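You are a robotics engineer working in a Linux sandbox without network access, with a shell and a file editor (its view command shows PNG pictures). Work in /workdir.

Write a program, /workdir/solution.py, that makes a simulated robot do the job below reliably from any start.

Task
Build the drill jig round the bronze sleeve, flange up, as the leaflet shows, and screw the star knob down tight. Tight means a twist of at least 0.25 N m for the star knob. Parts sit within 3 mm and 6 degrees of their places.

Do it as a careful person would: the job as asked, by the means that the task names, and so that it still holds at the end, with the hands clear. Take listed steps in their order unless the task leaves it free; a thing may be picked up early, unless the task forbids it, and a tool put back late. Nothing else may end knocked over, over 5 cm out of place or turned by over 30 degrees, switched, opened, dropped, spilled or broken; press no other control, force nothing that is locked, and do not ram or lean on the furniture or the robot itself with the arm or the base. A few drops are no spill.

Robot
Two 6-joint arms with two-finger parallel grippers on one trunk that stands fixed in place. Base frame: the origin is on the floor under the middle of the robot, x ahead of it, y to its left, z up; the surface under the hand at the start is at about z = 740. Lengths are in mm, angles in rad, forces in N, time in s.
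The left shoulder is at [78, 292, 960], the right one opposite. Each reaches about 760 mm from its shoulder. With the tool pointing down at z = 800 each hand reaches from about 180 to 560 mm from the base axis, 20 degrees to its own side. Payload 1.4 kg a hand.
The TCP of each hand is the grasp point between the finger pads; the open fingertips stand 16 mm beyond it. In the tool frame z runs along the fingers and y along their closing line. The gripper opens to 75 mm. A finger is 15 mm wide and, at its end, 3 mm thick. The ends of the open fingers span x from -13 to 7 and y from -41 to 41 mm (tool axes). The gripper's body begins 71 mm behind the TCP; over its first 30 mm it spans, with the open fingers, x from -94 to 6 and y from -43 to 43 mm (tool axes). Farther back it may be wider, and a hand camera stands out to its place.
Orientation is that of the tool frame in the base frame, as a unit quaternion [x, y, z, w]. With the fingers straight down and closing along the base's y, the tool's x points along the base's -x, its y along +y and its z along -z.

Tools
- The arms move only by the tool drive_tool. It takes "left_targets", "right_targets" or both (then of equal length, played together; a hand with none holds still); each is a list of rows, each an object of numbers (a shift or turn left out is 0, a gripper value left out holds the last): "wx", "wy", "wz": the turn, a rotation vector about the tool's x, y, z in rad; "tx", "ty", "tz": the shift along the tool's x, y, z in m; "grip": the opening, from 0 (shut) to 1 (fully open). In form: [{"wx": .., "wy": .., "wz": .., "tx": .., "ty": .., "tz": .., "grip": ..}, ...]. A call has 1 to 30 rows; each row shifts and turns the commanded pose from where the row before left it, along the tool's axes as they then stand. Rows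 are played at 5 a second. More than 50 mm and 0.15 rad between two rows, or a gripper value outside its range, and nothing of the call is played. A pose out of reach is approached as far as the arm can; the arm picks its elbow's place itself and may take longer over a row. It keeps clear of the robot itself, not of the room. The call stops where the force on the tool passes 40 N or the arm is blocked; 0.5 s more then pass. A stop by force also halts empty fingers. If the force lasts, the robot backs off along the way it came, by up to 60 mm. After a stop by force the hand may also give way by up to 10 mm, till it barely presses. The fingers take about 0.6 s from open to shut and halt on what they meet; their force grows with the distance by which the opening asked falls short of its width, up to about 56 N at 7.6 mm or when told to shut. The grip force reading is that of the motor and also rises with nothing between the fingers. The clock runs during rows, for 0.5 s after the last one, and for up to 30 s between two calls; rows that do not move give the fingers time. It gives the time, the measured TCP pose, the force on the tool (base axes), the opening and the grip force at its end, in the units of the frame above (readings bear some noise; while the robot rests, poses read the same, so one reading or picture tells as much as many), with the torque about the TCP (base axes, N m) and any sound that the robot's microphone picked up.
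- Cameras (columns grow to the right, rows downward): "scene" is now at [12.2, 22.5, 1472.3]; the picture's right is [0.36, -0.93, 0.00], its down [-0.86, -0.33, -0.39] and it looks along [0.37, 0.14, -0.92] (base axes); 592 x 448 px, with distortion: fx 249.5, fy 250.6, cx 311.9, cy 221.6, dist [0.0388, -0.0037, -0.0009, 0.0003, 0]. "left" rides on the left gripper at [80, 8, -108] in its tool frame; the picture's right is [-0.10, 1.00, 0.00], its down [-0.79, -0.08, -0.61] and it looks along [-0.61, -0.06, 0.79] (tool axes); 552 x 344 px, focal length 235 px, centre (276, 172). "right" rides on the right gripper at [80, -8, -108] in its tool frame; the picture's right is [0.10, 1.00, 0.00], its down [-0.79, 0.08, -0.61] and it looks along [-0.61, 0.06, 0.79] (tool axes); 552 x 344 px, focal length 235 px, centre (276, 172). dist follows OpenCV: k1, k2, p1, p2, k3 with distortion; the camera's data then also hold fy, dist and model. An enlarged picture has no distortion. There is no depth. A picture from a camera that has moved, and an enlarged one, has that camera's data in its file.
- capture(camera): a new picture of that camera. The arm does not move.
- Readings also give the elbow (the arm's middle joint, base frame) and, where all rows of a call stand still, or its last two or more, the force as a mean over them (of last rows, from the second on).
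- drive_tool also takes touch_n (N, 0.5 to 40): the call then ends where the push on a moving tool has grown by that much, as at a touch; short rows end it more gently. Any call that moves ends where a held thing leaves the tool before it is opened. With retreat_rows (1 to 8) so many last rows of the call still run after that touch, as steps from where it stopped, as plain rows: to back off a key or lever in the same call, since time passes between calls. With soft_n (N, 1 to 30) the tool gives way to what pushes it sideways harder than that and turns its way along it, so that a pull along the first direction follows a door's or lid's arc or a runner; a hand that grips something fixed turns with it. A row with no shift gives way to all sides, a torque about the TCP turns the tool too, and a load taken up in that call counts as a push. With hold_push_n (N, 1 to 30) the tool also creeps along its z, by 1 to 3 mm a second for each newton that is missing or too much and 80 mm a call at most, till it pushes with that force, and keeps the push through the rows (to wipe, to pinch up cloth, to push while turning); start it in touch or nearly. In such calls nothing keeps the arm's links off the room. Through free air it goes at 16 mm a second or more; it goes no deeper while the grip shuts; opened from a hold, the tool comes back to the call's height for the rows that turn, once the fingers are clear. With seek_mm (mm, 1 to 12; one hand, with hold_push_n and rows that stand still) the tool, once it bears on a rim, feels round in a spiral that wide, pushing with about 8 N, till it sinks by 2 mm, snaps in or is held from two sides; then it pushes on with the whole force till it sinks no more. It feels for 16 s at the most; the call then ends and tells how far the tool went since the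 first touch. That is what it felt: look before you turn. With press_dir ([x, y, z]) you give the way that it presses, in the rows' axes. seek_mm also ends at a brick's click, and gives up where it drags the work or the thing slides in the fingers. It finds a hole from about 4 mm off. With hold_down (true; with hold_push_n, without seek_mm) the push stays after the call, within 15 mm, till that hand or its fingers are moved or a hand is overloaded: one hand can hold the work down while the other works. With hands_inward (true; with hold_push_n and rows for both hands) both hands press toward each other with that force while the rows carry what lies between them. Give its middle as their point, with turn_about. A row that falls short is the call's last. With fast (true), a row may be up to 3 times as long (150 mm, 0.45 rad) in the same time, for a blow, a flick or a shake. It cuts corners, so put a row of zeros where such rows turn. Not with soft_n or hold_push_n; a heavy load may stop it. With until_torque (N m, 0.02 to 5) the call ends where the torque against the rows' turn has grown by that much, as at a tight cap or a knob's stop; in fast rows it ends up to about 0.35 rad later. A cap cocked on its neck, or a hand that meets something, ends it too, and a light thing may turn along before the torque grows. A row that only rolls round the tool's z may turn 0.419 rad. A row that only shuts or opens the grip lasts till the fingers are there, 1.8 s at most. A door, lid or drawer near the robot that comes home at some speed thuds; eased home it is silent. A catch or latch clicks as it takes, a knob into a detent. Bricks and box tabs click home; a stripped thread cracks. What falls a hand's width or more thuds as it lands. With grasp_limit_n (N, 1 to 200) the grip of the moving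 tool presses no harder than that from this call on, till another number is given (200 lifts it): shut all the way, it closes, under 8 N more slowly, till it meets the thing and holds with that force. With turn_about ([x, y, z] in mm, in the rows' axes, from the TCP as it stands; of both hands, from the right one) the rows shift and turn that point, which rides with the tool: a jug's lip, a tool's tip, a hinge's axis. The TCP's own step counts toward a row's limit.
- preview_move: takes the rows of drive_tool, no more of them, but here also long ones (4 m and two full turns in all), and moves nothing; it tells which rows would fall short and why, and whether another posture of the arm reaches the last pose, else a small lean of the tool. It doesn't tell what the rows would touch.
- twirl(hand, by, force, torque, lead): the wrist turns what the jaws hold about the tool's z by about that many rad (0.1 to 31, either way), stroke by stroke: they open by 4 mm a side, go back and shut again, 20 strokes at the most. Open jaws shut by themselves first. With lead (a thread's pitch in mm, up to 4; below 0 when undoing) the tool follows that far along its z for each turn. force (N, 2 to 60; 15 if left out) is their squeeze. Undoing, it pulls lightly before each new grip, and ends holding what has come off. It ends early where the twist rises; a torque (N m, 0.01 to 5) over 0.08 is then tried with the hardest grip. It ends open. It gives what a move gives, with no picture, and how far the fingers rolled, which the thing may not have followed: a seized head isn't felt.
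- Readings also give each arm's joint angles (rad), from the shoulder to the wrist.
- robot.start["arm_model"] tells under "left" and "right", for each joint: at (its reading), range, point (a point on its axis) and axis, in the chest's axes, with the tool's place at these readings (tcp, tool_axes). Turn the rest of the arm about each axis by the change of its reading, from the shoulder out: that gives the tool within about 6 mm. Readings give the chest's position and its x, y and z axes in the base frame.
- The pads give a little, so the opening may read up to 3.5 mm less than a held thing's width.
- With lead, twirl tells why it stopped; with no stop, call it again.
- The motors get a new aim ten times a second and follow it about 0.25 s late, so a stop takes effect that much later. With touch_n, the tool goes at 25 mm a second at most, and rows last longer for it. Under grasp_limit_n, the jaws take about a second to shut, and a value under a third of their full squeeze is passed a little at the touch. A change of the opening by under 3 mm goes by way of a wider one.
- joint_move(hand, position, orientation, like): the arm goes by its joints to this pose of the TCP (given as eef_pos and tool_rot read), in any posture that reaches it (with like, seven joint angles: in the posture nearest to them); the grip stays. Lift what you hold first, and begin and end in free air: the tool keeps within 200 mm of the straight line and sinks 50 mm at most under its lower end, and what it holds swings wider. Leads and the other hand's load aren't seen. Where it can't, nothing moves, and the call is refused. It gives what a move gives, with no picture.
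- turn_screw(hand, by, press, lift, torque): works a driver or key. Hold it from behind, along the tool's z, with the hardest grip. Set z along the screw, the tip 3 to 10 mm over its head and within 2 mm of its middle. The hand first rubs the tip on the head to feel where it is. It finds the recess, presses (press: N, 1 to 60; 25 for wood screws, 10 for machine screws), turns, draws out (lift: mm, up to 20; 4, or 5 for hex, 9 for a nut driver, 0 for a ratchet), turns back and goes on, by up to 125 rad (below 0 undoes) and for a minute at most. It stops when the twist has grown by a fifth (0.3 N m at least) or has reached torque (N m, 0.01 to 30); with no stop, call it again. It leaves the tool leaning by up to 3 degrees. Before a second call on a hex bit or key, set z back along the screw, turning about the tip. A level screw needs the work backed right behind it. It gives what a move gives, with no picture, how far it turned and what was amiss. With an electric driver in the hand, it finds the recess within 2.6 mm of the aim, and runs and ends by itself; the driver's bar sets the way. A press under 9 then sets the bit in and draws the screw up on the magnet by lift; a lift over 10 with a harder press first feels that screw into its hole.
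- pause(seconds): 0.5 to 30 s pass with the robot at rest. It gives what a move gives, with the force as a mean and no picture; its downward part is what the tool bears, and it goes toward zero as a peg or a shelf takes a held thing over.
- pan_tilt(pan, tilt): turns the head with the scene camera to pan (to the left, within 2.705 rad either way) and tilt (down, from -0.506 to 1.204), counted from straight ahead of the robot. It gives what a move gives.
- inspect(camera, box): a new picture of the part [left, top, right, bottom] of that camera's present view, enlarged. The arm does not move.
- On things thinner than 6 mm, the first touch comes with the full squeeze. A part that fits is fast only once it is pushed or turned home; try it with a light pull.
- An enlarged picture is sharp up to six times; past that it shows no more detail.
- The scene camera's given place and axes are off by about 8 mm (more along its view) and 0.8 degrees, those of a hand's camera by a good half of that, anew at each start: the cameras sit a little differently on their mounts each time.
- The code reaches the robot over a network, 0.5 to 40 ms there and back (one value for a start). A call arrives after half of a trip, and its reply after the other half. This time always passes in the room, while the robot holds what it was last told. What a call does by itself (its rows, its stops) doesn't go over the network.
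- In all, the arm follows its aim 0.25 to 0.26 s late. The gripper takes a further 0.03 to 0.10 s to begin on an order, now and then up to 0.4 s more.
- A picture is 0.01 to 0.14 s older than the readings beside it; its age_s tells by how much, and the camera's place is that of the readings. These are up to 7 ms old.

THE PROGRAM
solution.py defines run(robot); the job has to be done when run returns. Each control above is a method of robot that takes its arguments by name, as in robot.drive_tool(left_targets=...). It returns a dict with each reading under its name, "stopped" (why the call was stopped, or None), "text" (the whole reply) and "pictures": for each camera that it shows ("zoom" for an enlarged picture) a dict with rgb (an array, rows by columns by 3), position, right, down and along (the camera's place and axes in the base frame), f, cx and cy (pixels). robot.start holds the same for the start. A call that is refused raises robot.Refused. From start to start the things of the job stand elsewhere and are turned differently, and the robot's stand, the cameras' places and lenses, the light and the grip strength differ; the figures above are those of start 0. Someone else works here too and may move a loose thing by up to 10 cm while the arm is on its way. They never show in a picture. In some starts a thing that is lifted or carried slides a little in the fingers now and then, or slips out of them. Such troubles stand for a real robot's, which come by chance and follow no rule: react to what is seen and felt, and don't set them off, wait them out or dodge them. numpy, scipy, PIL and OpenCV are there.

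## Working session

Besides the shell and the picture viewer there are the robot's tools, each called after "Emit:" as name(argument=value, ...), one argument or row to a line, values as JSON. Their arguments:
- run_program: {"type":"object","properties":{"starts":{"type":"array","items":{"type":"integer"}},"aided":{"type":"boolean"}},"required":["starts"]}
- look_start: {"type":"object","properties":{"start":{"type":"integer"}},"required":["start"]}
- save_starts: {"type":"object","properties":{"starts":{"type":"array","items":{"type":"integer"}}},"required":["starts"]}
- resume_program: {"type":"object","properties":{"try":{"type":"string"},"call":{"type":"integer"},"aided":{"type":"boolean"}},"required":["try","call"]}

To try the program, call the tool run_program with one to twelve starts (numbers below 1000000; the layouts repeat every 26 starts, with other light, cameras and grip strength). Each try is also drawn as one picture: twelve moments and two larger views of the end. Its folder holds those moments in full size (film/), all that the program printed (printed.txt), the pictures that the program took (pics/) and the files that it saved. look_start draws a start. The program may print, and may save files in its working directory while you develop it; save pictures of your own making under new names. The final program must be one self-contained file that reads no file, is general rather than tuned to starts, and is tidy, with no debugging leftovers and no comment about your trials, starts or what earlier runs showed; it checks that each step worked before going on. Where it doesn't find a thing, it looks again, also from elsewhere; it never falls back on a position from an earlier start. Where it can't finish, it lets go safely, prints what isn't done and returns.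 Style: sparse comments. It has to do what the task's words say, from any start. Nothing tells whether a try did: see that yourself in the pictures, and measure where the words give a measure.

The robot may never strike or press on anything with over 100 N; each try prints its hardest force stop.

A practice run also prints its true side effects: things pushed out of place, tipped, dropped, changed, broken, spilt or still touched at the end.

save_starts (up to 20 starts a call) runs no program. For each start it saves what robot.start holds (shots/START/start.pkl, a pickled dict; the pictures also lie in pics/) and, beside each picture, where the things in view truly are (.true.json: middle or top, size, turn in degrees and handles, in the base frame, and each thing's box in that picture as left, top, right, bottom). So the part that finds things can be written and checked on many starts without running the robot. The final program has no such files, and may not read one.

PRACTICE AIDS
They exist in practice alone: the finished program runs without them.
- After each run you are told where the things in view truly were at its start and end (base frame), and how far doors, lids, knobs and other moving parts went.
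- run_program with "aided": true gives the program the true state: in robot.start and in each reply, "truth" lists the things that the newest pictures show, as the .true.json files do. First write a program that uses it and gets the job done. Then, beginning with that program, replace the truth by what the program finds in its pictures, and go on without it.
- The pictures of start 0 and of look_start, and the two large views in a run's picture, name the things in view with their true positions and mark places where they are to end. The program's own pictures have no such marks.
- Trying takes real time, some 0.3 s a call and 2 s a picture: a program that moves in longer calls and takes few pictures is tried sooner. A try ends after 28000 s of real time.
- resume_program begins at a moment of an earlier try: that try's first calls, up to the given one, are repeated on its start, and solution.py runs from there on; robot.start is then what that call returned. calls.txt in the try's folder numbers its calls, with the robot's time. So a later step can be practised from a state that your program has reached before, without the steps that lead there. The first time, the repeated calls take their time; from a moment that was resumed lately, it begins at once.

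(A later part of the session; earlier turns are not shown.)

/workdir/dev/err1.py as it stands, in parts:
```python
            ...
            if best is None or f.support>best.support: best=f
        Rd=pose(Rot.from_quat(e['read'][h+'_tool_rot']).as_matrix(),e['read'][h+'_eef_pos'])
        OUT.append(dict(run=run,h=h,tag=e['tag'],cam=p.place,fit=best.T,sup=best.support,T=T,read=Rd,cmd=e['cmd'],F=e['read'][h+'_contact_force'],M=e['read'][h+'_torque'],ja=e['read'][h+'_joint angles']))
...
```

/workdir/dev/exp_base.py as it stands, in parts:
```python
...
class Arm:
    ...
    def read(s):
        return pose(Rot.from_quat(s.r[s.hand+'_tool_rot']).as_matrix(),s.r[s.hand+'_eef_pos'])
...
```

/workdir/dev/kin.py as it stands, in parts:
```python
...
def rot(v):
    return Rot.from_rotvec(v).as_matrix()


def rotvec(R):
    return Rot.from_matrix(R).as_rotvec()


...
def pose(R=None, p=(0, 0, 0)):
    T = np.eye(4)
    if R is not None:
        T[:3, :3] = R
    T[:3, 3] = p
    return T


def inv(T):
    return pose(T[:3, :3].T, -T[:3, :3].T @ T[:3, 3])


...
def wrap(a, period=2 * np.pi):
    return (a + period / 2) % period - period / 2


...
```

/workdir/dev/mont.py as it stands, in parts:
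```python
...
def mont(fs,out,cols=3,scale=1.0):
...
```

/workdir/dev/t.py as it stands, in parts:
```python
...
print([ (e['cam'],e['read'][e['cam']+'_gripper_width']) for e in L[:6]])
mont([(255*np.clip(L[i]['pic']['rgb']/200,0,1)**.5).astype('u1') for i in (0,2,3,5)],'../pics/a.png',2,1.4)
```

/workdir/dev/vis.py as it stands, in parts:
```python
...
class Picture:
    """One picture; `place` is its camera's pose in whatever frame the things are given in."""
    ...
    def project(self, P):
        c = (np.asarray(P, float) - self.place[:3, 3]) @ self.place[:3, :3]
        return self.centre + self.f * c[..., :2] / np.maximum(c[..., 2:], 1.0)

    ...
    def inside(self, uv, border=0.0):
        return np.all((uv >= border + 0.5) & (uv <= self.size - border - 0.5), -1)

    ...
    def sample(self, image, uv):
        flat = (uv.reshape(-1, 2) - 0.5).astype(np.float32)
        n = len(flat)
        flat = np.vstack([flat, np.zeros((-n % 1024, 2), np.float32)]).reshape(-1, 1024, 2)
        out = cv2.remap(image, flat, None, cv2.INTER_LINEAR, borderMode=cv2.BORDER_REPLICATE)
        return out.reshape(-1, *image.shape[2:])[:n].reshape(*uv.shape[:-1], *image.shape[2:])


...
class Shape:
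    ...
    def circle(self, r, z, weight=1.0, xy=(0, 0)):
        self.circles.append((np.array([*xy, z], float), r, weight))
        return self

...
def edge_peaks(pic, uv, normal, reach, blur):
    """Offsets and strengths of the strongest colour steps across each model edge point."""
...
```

View /workdir/pics/a.png

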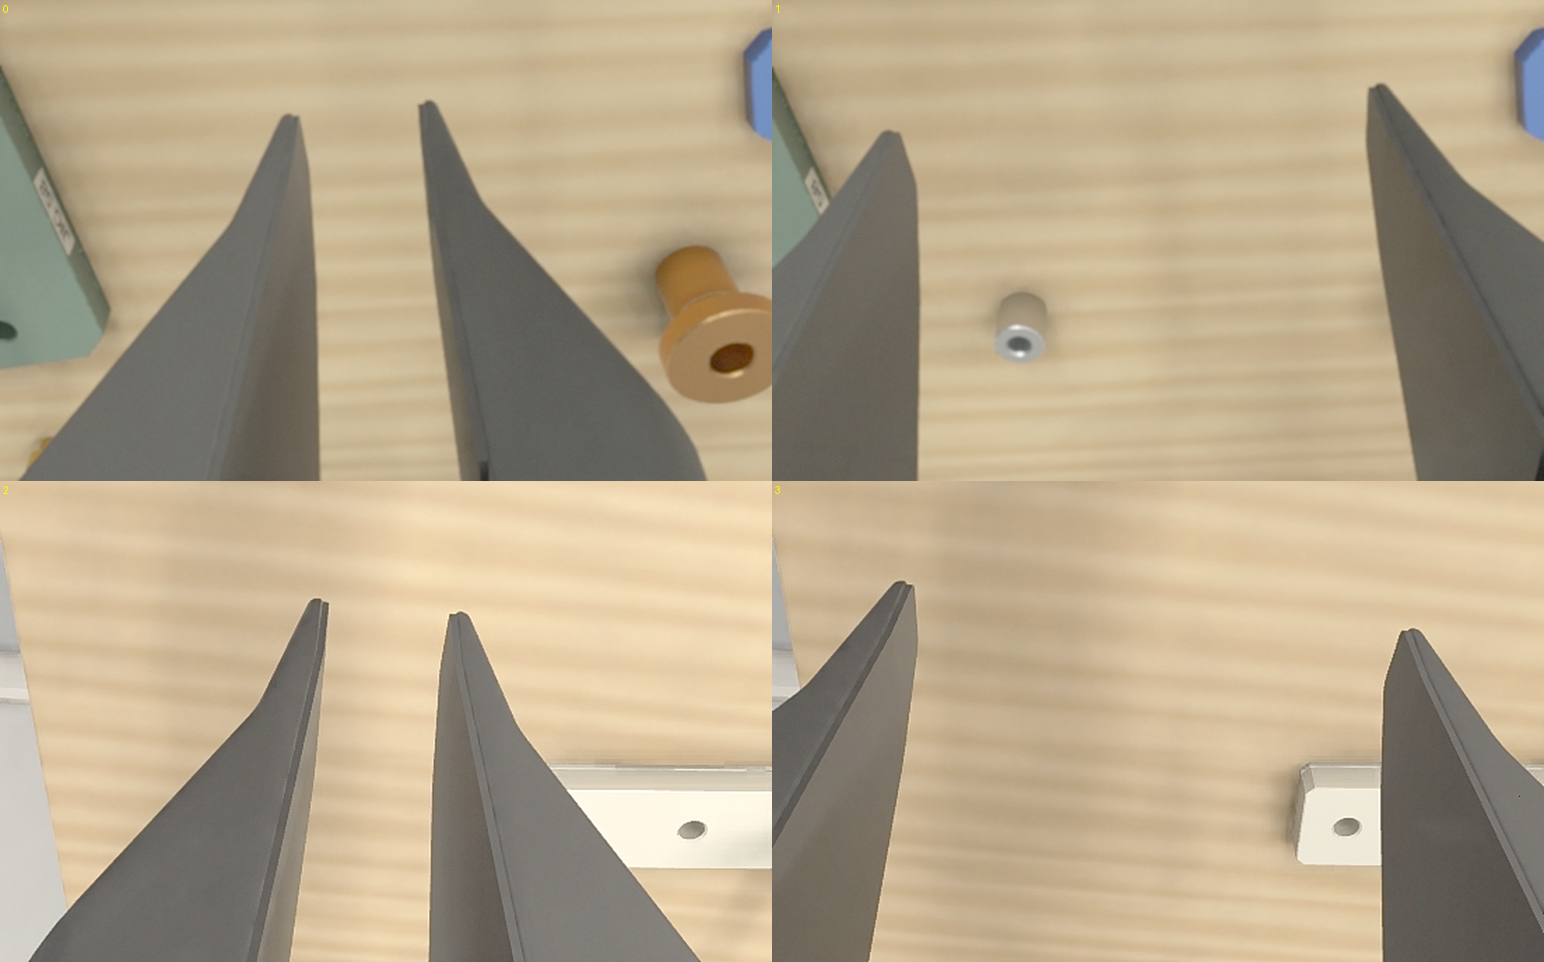

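```bash
cd /workdir/dev; cat > fing.py <<'E'
for f in ['kin','vis','tools']: exec(open(f+'.py').read())
from scipy.optimize import least_squares
from scipy.sparse import lil_matrix
from skimage import measure if False else None
E
cat > fing.py <<'E'
for f in ['kin','vis','tools']: exec(open(f+'.py').read())
from scipy.optimize import least_squares
from scipy.sparse import lil_matrix
D=[];X0={}
for s in range(1,13):
    L=pickle.load(open(f'../runs/011_start{s}/log.pkl','rb'))
    for k,e in enumerate(L[:6]):
        h=e['cam']; p=Picture(e['pic']); Rd=pose(Rot.from_quat(e['read'][h+'_tool_rot']).as_matrix(),e['read'][h+'_eef_pos'])
        X0.setdefault(h,[]).append(inv(Rd)@p.place)
        g=cv2.GaussianBlur(p.rgb.astype('f4').mean(2),(0,0),.8); bg=np.percentile(g,70); fg=np.percentile(g,10)
        m=(g<(fg*1.6+bg)/2.6*.9).astype('u1'); m=cv2.morphologyEx(m,cv2.MORPH_OPEN,np.ones((3,3)))
        cs=sorted(cv2.findContours(m,cv2.RETR_EXTERNAL,cv2.CHAIN_APPROX_NONE)[0],key=len)[::-1]
        c=np.vstack([c[:,0] for c in cs if c[:,0,1].max()>338 and len(c)>200])+.5
        c=c[p.inside(c,4)][::3]
        gx,gy=cv2.Sobel(g,-1,1,0,ksize=5),cv2.Sobel(g,-1,0,1,ksize=5)
        n=np.c_[p.sample(gx,c),p.sample(gy,c)]; n/=np.linalg.norm(n,axis=1)[:,None]+1e-9
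        off,st=edge_peaks(p,c,n,2.5,.8); c=(c+off[:,:1]*n)[st[:,0]>.8]
        D.append(dict(id=(s-1)*2+k//3,h=h,p=p,c=c,w=75*(.25,.6,1)[k%3]))
for h in X0:
    X=np.mean(X0[h],0); X[:3,:3]=Rot.from_matrix(X[:3,:3]).as_matrix(); X0[h]=X; print(h,X.round(4),rotvec(X[:3,:3]).round(5))
# outer2, outer kink, tip outer, tip inner, inner kink, inner far
M0=np.array([[6,19,-45],[6,5,-8],[5,2.5,15.5],[0,0,16],[-10,0,6],[-55,0,-40]],float)
def model(x): return M0+x[:18].reshape(6,3)
def dist(uv,c):
    a=uv[:-1];d=uv[1:]-a; t=(((c[:,None]-a)*d).sum(2)/(d*d).sum(1)); t[:,1:-1]=np.clip(t[:,1:-1],0,1); t[:,0]=np.minimum(t[:,0],1); t[:,-1]=np.maximum(t[:,-1],0)
    return np.linalg.norm(c[:,None]-a-t[...,None]*d,axis=2).min(1)
def res1(d,M,m):
    d['p'].place=X0[d['h']]@pose(rot(m[3:]*.006),m[:3]*3)
    return np.minimum(*[dist(d['p'].project((M+[0,d['w']/2,0])*[1,s,1]),d['c']) for s in(1,-1)])
PR=np.array([[2,5,.01],[1,3,5],[3,1,.3],[3,.05,.1],[5,.3,5],[8,2,.01]]).ravel()
def f(x):
    M=model(x); return np.concatenate([res1(d,M,x[18+6*d['id']:24+6*d['id']])*.5 for d in D]+[x[:18]/PR,x[18:]])
N=18+144; rows=sum(len(d['c']) for d in D); S=lil_matrix((rows+N,N),dtype=int); i=0
for d in D:
    S[i:i+len(d['c']),:18]=1; S[i:i+len(d['c']),18+6*d['id']:24+6*d['id']]=1; i+=len(d['c'])
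for k in range(N): S[rows+k,k]=1
x=np.zeros(N)
def jac(x):
    M=model(x); J=np.zeros((rows+N,N)); i=0
    for d in D:
        a=18+6*d['id']; r=res1(d,M,x[a:a+6]); n=len(r)
        for k in list(range(18))+list(range(a,a+6)):
            y=x.copy(); y[k]+=1e-5; J[i:i+n,k]=(res1(d,model(y),y[a:a+6])-r)*.5/1e-5
        i+=n
    J[rows:]=np.diag(np.r_[1/PR,np.ones(144)]); return J
for sc in (15,8,8,4,4,2,2,1,1,.5,.5,.4,.4,.4,.4,.4,.4,.4):
    r=f(x);J=jac(x);w=np.ones(len(r)); w[:rows]=1/(1+(r[:rows]/sc)**2)/max(1,sc*sc)*.3
    x-=np.linalg.solve(J.T@(J*w[:,None]),J.T@(w*r))
r=f(x); print('median px',np.median(r[:rows])*2,np.percentile(r[:rows],90)*2); print(model(x))
m=x[18:].reshape(-1,6)*[3,3,3,.344,.344,.344]; print(m); print('mean',m.mean(0),'sd',m.std(0))
pickle.dump((model(x),m,X0),open('fing.pkl','wb'))
ims=[]
for i in (12,14,15,17):
    d=D[i]; res1(d,model(x),x[18+6*d['id']:24+6*d['id']]); im=(255*np.clip(d['p'].rgb/200,0,1)**.5).astype('u1')
    for s in(1,-1): cv2.polylines(im,[(d['p'].project((model(x)+[0,d['w']/2,0])*[1,s,1])*16-8).astype('i4')],False,(255,0,0),1,cv2.LINE_AA,4)
    ims.append(im)
mont(ims,'../pics/a.png',2)
E
time python3 fing.py
```

```text
left [[  -0.1    -0.79   -0.61   79.78]
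 [   1.     -0.08   -0.06    7.71]
 [   0.     -0.61    0.79 -108.38]
 [   0.      0.      0.      1.  ]] [-0.5  -0.55  1.6 ]
right [[   0.1    -0.79   -0.61   79.81]
 [   1.      0.08    0.06   -7.73]
 [   0.     -0.61    0.79 -108.27]
 [   0.      0.      0.      1.  ]] [-0.53 -0.48  1.42]
median px 0.46124135681849265 20.61262926723217
[[  7.33  20.19 -45.  ]
 [  6.8    7.7  -14.15]
 [  7.18   1.98  15.74]
 [ -0.98   0.06  15.96]
 [-16.25   0.08  -0.05]
 [-52.35   2.52 -40.  ]]
[[-0.19 -3.55  3.19  0.08  0.03  0.  ]
 [-6.36 -1.1   0.84 -0.17 -0.16  0.16]
 [ 0.62 -0.03 -4.01  0.1   0.19 -0.48]
 [-1.28  0.62  7.26  0.14  0.07 -0.45]
 [ 2.93  1.24 -2.29  0.05  0.31  0.51]
 [ 0.54 -1.82  2.95  0.03 -0.13 -0.37]
 [ 3.14  1.29  2.32 -0.17 -0.39 -0.1 ]
 [-5.13  5.18 -3.99  0.05 -0.08  0.33]
 [ 4.92 -4.03 -0.41  0.16 -0.02  0.28]
 [ 0.34 -3.84 -2.14 -0.22 -0.25  0.22]
 [ 2.36  1.71 -1.82 -0.02  0.06  0.58]
 [-1.19  3.43  0.17 -0.07  0.18  0.11]
 [ 3.29 -2.43  0.78  0.05 -0.33 -0.16]
 [-0.9   0.84 -0.68  0.05  0.06  0.3 ]
 [ 1.74  3.36  2.75  0.24 -0.54 -0.35]
 [-3.19 -3.68 -4.06  0.01 -0.25 -0.23]
 [-1.64  0.67 -4.38 -0.13 -0.12 -0.17]
 [ 4.36 -3.57  6.93  0.27 -0.24 -0.35]
 [ 0.39 -3.4   8.57 -0.26  0.21  0.18]
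 [-4.23  1.14  7.49  0.2  -0.18  0.11]
 [-2.38 -2.    6.68  0.14  0.33  0.21]
 [-1.52  5.34  0.33  0.06  0.28  0.3 ]
 [ 0.81 -1.59 -1.2  -0.11  0.32  0.08]
 [ 3.02 -0.92 -5.47 -0.11 -0.36 -0.1 ]]
mean [ 0.02 -0.3   0.82  0.01 -0.04  0.02] sd [2.89 2.77 4.11 0.14 0.24 0.29]
real	0m22.755s
user	0m24.684s
sys	0m0.564s
```

View /workdir/pics/a.png

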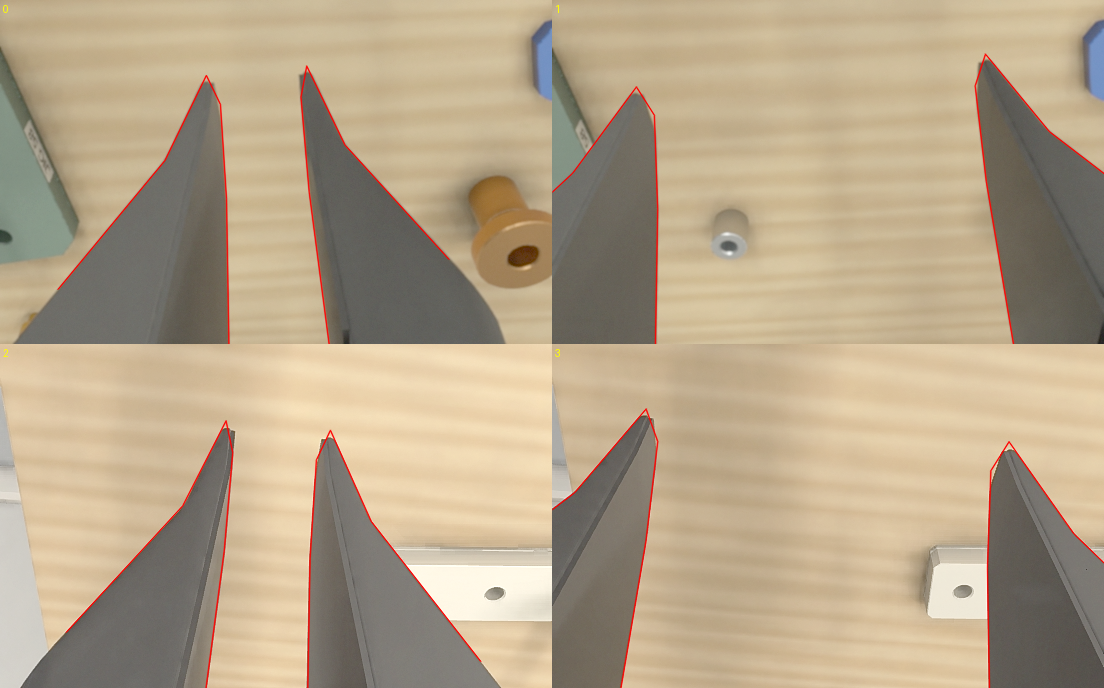

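```bash
cd /workdir/dev; sed -i 's/^M0=.*/M0=np.array([[7,20,-45],[7,7.7,-13],[7,2.3,15.8],[6.5,0,16],[-1,0,16],[-16,0,0],[-52,2.5,-40]],float)/; s/x\[:18\].reshape(6,3)/x[:21].reshape(7,3)/; s/18+/21+/g; s/24+6/27+6/g; s/x\[:18\]/x[:21]/g; s/x\[18:\]/x[21:]/g; s/,:18\]/,:21]/; s/range(18)/range(21)/; s/^PR=.*/PR=np.array([[1,5,.01],[1,3,5],[.5,1,.3],[.5,.05,.03],[3,.05,.1],[5,.3,5],[8,2,.01]]).ravel()/; s/print(m); //; s/c=c\[p.inside(c,4)\]\[::3\]/c=c[p.inside(c,4)]; c=c[(np.arange(len(c))%3==0)]/' fing.py; python3 - <<'E'
s=open('fing.py').read()
s=s.replace("print(h,X.round(4),rotvec(X[:3,:3]).round(5))","print(h,X[:3,3].round(2).tolist(),rotvec(X[:3,:3]).round(5).tolist(),X[:3,:3].T.round(4).tolist())")
open('fing.py','w').write(s)
E
python3 fing.py
```

```text
left [79.78, 7.71, -108.38] [-0.49606, -0.54801, 1.60175] [[-0.0978, 0.9952, 0.0005], [-0.7869, -0.077, -0.6122], [-0.6092, -0.0603, 0.7907]]
right [79.81, -7.73, -108.27] [-0.53347, -0.48423, 1.4158] [[0.097, 0.9953, 0.0002], [-0.7869, 0.0768, -0.6123], [-0.6094, 0.0593, 0.7907]]
median px 0.4069743740381449 20.80080313533914
[[  7.56  21.27 -45.  ]
 [  7.12   7.64 -11.55]
 [  7.16   2.64  15.99]
 [  6.41   0.07  15.99]
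 [ -3.71   0.07  15.95]
 [-16.77   0.1    1.55]
 [-54.77   2.76 -40.  ]]
mean [ 0.02 -1.98  2.72  0.06 -0.04  0.02] sd [2.88 2.76 4.13 0.16 0.24 0.31]
```

View /workdir/pics/a.png

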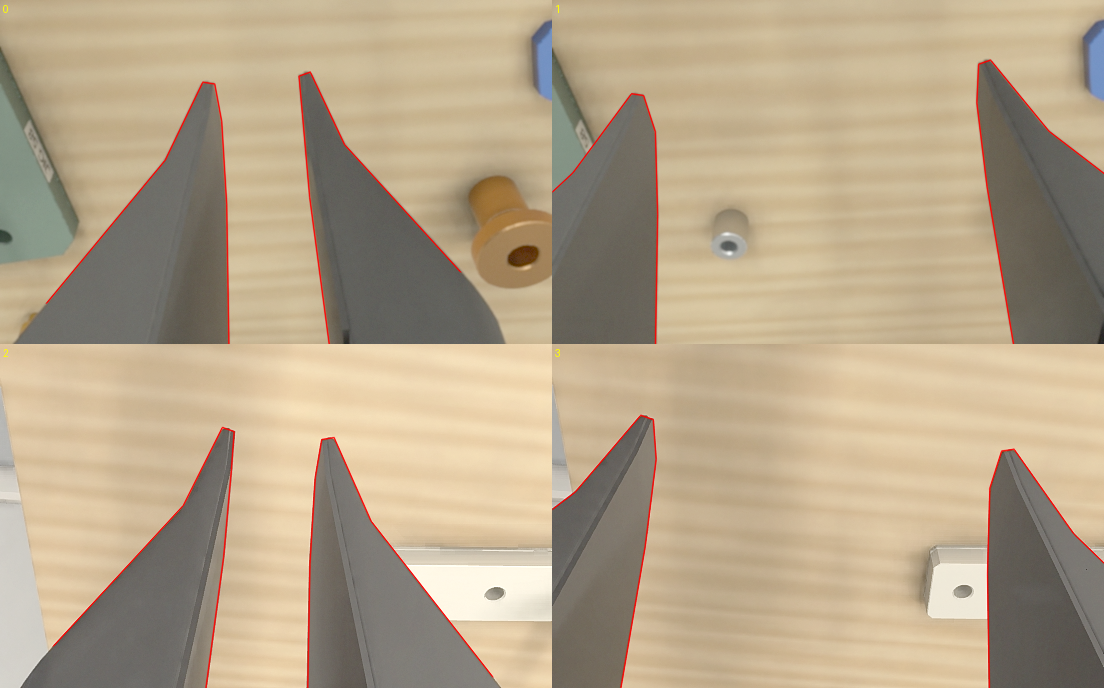

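```bash
cd /workdir; python3 - <<'E'
import pickle,numpy as np
np.set_printoptions(precision=1,suppress=True,linewidth=200)
for r in ('010_start0','010_start3'):
    R=np.array(pickle.load(open(f'runs/{r}/ramp.pkl','rb')))*1000
    print(r)
    for j in range(6): print(j,' '.join('%3.0f'%v for v in (R[:,0,j]-R[:,1,j])))
E
cat runs/010_start0/calls.txt | head -5; python3 - <<'E'
import pickle
L=pickle.load(open('/workdir/runs/011_start3/log.pkl','rb'))
print(L[0]['read']); print({k:v for k,v in L[0]['pic'].items() if k!='rgb'})
E
```

```text
010_start0
0  -7  -3  -1  -3  -0   0   3   4   5   6   6   2  -1  -3  -5  -4  -5  -7  -5  -7  -4  -6  -6  -7  -8  -8  -5  -7  -5  -7  -6  -7  -3  -3  -3  -1   0   2   5   2   4   3   4   4
1   8  12  11  13   7   8  11  10  11  13  14  15   8   4   3  -4  -7 -10 -13 -14 -16 -15 -11 -15 -16 -18 -16 -16 -11 -14 -16 -17 -13  -9  -4  -3   3   7  10   9  12  10  10   6
2 -10  -5  -1   2   6   7   5   3   4   4  -0   2   0  -3 -10  -9  -8  -4  -6  -2  -4  -5  -6  -7 -10  -5  -6  -8 -11 -10  -9  -6  -2   2   4  12  10   3   7  11  11  13  12   8
3   2   3   6   8   2   4   7   8   7   9  10  11   3  -0   1  -4  -5  -6  -7  -8 -10  -9  -6  -9 -11 -10  -7  -9  -6  -7  -8  -9  -6  -3   1  -1   0   1   1  -0   4   4   3   0
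4  -6  -1  -0   1   4   5   7   8  12  13  14   8   6   3  -1  -4  -6  -8  -7 -13 -10  -9 -10 -10 -13 -13 -11 -13  -8 -12  -9 -10  -7  -4  -3   0   3   8   9   6   5   9   5   9
5   5  10   8   8   8   5   5   4   7   8   8   8   1   1  -3  -6  -9 -10  -9  -8  -8  -8 -11  -8  -6 -10 -11 -10  -4  -9  -3  -8  -5  -2   1   4   2   6   1   4   1   6   2   6
010_start3
0  -8  -5  -2  -3  -2   1   1   3   4   5   6   6   5   1   0   1  -1  -2  -3  -5  -7  -6  -6  -4  -5  -6  -7  -7  -6  -7  -6  -7  -6  -4  -2  -1   2  -1   1   2   3   3   2   3
1  20  14   9  15  12  14  14  10   9  13   7   7   3  -1  -5  -9 -12 -14 -16 -15 -11 -14 -19 -15 -19 -19 -16 -17 -17 -18 -17 -15 -11  -6  -2   1   6   9   7  12  12  14  11  15
2 -15 -10  -7  -7  -1   0  -1  -4   2  -1   1   4   1  -2  -6  -8 -12 -14 -10  -7  -9  -8  -1  -4   0  -3  -5  -5  -0  -2  -7  -9  -5  -2   0   4   3   4   9   3   2   2   3  -5
3  -3  -2   0   8   8   9   9  10   8  10  10  10   7   4   2  -1  -3  -5 -10 -12  -8 -13 -16 -10 -14 -16  -8 -11 -11 -12 -11 -13  -5  -2   3   2   3   6   2   6   8  11   7  10
4 -12  -7  -3  -4   1   4   5   8   7   9  12  10  10   5   4   2  -2  -2  -4  -7  -7  -6  -8  -7  -7  -8 -11 -11  -8  -8  -9  -8  -7  -4  -1   2   5   6   9   6   8   8  10   7
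5   6   4   6   4   4   4   7   4   8   4   6   9   7   2   0  -3  -6  -9  -5 -10  -6  -7  -8  -4  -6  -8  -5  -8  -2  -7 -10  -8  -5  -3   1   1   2   1   4  -2   0   4   7   3
1 1.6 s drive_tool
2 2.4 s drive_tool
3 3.1 s drive_tool
4 3.8 s drive_tool
5 4.5 s drive_tool
{'stopped': None, 'clock': 2.1, 'left_eef_pos': [289.9, 298.1, 969.4], 'left_tool_rot': [-0.002, 1.0, -0.004, 0.006], 'left_contact_force': [-2.3, -0.4, -0.8], 'left_mean force': [-2.08, -1.16, -1.45], 'left_torque': [-0.02, -0.06, 0.02], 'left_gripper_width': 19.1, 'left_finger_force': 0.0, 'left_joint angles': [0.002, -0.003, 0.0, 1.869, 1.264, 1.562, 0.005], 'left_elbow': [75.3, 298.8, 1221.6], 'right_eef_pos': [302.1, -389.8, 985.2], 'right_tool_rot': [0.002, 1.0, -0.004, -0.009], 'right_contact_force': [0.5, 0.2, -0.4], 'right_mean force': [0.27, 0.1, 0.07], 'right_torque': [-0.02, 0.01, -0.02], 'right_gripper_width': 74.9, 'right_finger_force': 0.0, 'right_joint angles': [-0.297, 0.117, 0.0, 1.684, 1.354, 1.585, -0.293], 'right_elbow': [112.0, -317.6, 1223.6], "left joints allow a turn about the tool's z of": [2.094, -2.094], 'chest position': [0.1, 0.0, 960.0], 'chest axes': [[1.0, 0.0, 0.0], [0.0, 1.0, 0.0], [0.0, 0.0, 1.0]], 'head pan, tilt': [0.182, 0.997], 'truth': [{'name': 'jig base', 'centre': [437.0, 110.0, 814.0], 'size': [160.0, 90.0, 148.0], 'yaw': -175.0, 'tilt': 0, 'foot_top_z': [740.0, 888.0]}, {'name': 'rest ring', 'centre': [284.0, 372.0, 746.0], 'size': [42.0, 42.0, 12.0], 'yaw': 130.0, 'tilt': 0, 'foot_top_z': [740.0, 752.0]}, {'name': 'guide pillar', 'centre': [494.0, -25.0, 796.0], 'size': [21.0, 21.0, 101.0], 'yaw': -86.0, 'tilt': 0, 'foot_top_z': [746.0, 847.0]}, {'name': 'drill bush', 'centre': [594.0, 103.0, 752.0], 'size': [17.0, 17.0, 24.0], 'yaw': -163.0, 'tilt': 0, 'foot_top_z':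 [740.0, 764.0]}, {'name': 'guide pillar', 'centre': [498.0, -81.0, 796.0], 'size': [21.0, 21.0, 101.0], 'yaw': -86.0, 'tilt': 0, 'foot_top_z': [746.0, 847.0]}, {'name': 'drill bush', 'centre': [428.0, -10.0, 752.0], 'size': [17.0, 17.0, 24.0], 'yaw': -56.0, 'tilt': 0, 'foot_top_z': [740.0, 764.0]}, {'name': 'bush plate', 'centre': [393.0, 528.0, 746.0], 'size': [144.0, 50.0, 12.0], 'yaw': -79.0, 'tilt': 0, 'foot_top_z': [740.0, 752.0]}, {'name': 'clamping collar', 'centre': [510.0, 228.0, 753.0], 'size': [24.0, 24.0, 26.0], 'yaw': -126.0, 'tilt': 0, 'foot_top_z': [740.0, 766.0]}, {'name': 'star knob', 'centre': [307.0, -33.0, 753.0], 'size': [46.0, 41.0, 26.0], 'yaw': -55.0, 'tilt': 0, 'foot_top_z': [740.0, 766.0]}, {'name': 'pillar holder', 'centre': [500.0, -109.0, 750.0], 'size': [212.0, 50.0, 20.0], 'yaw': -86.0, 'tilt': 0, 'foot_top_z': [740.0, 760.0]}]}
{'position': array([ 208.2,  307.8, 1076.7]), 'right': array([ 0.0952,  0.9954, -0.0093]), 'down': array([ 0.7782, -0.0687,  0.6242]), 'along': array([ 0.6207, -0.0666, -0.7813]), 'f': 646.0, 'cx': 276.0, 'cy': 156.9, 'age_s': 0.035}
```

```bash
cd /workdir/dev; time python3 err2.py | grep -v '^ *\[' | cut -c1-230
```

```text
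start0 l 28 off res mm [0.6  0.74 0.45] deg [0.14 0.14 0.18]
start0 l 28 off+flex res mm [0.61 0.65 0.42] deg [0.13 0.12 0.18]
start0 l 28 off+flex+play res mm [0.45 0.46 0.36] deg [0.11 0.1  0.11]
    off deg [-0.37 -0.35  0.54 -0.77 -0.69  1.87] mount [-0.15  0.38 -1.54] [0.33 0.04 0.25] flex [ 0.    0.63  1.54  8.14 -0.98 -0.04] play [2.92 1.25 0.33 1.29 1.16 1.44]
start0 r 28 off res mm [0.85 0.92 0.82] deg [0.18 0.17 0.17]
start0 r 28 off+flex res mm [0.8  0.92 0.73] deg [0.18 0.16 0.17]
start0 r 28 off+flex+play res mm [0.5  0.58 0.55] deg [0.13 0.1  0.1 ]
    off deg [-0.73  1.72 -0.74  0.15 -0.23 -4.23] mount [  2.55   4.45 -11.05] [-0.1   0.14 -0.46] flex [-0.   -1.22  2.69  1.84  7.69 -0.06] play [4.01 1.11 1.09 0.11 2.77 1.98]
start1 l 28 off res mm [0.83 0.74 0.87] deg [0.21 0.17 0.15]
start1 l 28 off+flex res mm [0.87 0.56 0.59] deg [0.19 0.19 0.15]
start1 l 28 off+flex+play res mm [0.59 0.48 0.58] deg [0.18 0.14 0.09]
    off deg [ 1.   -1.84  1.98 -1.44  2.29 -2.79] mount [-0.84 -2.41  2.05] [-0.22  0.18 -0.15] flex [-0.    2.69 -0.05 10.5  -0.51 -0.03] play [ 1.66  1.39 -0.44  1.43  1.52  1.79]
start1 r 27 off res mm [1.12 1.07 0.98] deg [0.64 0.58 0.28]
start1 r 27 off+flex res mm [1.07 1.05 0.95] deg [0.63 0.55 0.28]
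start1 r 27 off+flex+play res mm [0.86 0.94 0.98] deg [0.6  0.55 0.2 ]
    off deg [ 1.44 -2.13  1.99 -6.2   0.73 -0.98] mount [-2.35  5.43 -3.71] [-0.01 -0.66 -0.54] flex [ -0.     1.37   6.65 -26.1   -0.31  -0.05] play [ 3.08  0.96  0.39 -0.67  0.91  1.64]
start3 l 12 off res mm [0.7  1.68 0.97] deg [0.29 0.17 0.12]
start3 l 12 off+flex res mm [0.66 1.65 0.51] deg [0.29 0.24 0.12]
start3 l 12 off+flex+play res mm [0.77 1.19 0.31] deg [0.25 0.22 0.13]
    off deg [-0.24  3.53 -2.58  3.91 -3.07 -1.46] mount [ 1.87 -1.67  0.05] [-0.36  0.45  0.11] flex [ 0.   -2.44 -1.9   7.48 -6.42 -0.09] play [ 3.99  1.06 -0.27  0.8   2.76  1.69]
start3 r 28 off res mm [0.76 0.74 0.71] deg [0.11 0.11 0.13]
start3 r 28 off+flex res mm [0.78 0.74 0.67] deg [0.11 0.1  0.13]
start3 r 28 off+flex+play res mm [0.45 0.42 0.63] deg [0.09 0.07 0.07]
    off deg [-0.8   1.27 -1.24  1.33 -0.18  0.6 ] mount [ 1.21 -0.39  2.36] [ 0.13 -0.31 -0.21] flex [ 0.   -0.37  2.99 -1.12 -4.77  0.25] play [ 2.91  1.19 -0.22 -0.23  1.97  1.68]
real	1m35.744s
user	1m35.547s
sys	0m0.197s
```

```bash
cd /workdir/dev; cat > t.py <<'E'
for f in ['kin','vis','tools']: exec(open(f+'.py').read())
import re
ims=[]
for s in range(13):
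    th=json.load(open(f'../shots/{s}/pics/000_scene.true.json'))['things']
    if s:
        L=pickle.load(open(f'../runs/011_start{s}/log.pkl','rb')); t2=[e for e in L if e['tag']=='raw'][0]['truth']
        if len(t2)>len(th): th=t2
    line=[]
    for t in th:
        c=np.array(t['centre'][:2]); d=[c-[60,300*k] for k in(1,-1)]; k=np.argmin([np.hypot(*v) for v in d])
        x='%s %s%d'%(t['name'].split()[-1][:4],'LR'[k],np.hypot(*d[k]))
        if t['name'] in('bush plate',): x+='/%d'%np.degrees(wrap(np.radians(t['yaw'])-np.arctan2(d[k][1],d[k][0]),np.pi))
        if t['name']=='jig base': x+='(%d)'%np.hypot(*d[1-k])
        line.append(x)
    print(s,' '.join(line))
    if s:
        xs=np.arange(900,100,-4.);ys=np.arange(750,-650,-4.)
        G=np.stack([*np.meshgrid(xs,ys,indexing='ij'),np.full((len(xs),len(ys)),742.)],-1); im=np.zeros(G.shape,'u1')
        for e in L:
            if e['tag'] in('wide','tile'):
                p=Picture(e['pic']); uv=p.project(G); m=p.inside(uv); im[m]=p.sample(cv2.GaussianBlur(p.rgb,(0,0),1.2),uv)[m]
        for k in(1,-1):
            for r in(430,530): cv2.circle(im,(int((750-300*k)/4),int((900-60)/4)),r//4,(0,255,0),1)
        ims.append(im)
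mont(ims,'../pics/a.png',4)
E
python3 t.py
```

```text
0 base L301(514) ring L468 slee L448 pill R485 bush R286 pill R471 bush L450 plat L377/-49 coll R396 knob R543 hold R466
1 base L329(504) ring L395 slee L412 pill R465 bush R311 pill R450 bush R539 plat L530/-54 coll L412 knob R450 hold R445
2 base R297(618) ring L493 slee L242 pill R454 bush R498 pill R440 bush R554 plat L459/-53 coll L500 knob L371 hold R436
3 base L422(556) ring L235 pill R513 bush L569 pill R489 bush R468 plat L403/66 coll L455 knob R363 hold R479
4 base L596(610) ring R453 slee L358 pill R584 bush R418 pill R566 bush R408 plat L441/36 coll R268 knob R362 hold R559
5 base L594(778) ring L562 slee L438 pill L556 bush L425 pill R555 bush L480 plat L394/41 coll L455 knob L347
6 base L493(737) ring L432 slee L305 pill L604 bush L496 pill R628 bush L327 plat L504/-83 coll L386 knob L368
7 base L453(563) ring R538 slee L371 pill R533 bush R611 pill R497 bush R300 plat L419/63 coll R386 knob R352 hold R480
8 base L347(540) ring L342 slee L316 pill R538 bush R446 pill R521 bush R296 plat L560/-22 coll L580 knob R628
9 base L374(511) ring L371 slee L535 pill R498 bush R373 pill R482 bush R678 plat L524/-6 coll R376 knob R358 hold R476
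10 base L428(708) ring L464 slee L246 pill R455 bush R497 pill R433 bush R315 plat L489/47 coll R358 knob R564 hold R424 leaf L672
11 base L416(630) ring L272 slee L393 pill L568 bush L370 pill L590 bush R554 plat L559/72 coll L419 knob R453
12 base L377(553) ring L315 slee L404 pill R540 bush R414 pill R530 bush R423 plat L519/70 coll L584 knob R633 hold R527
```

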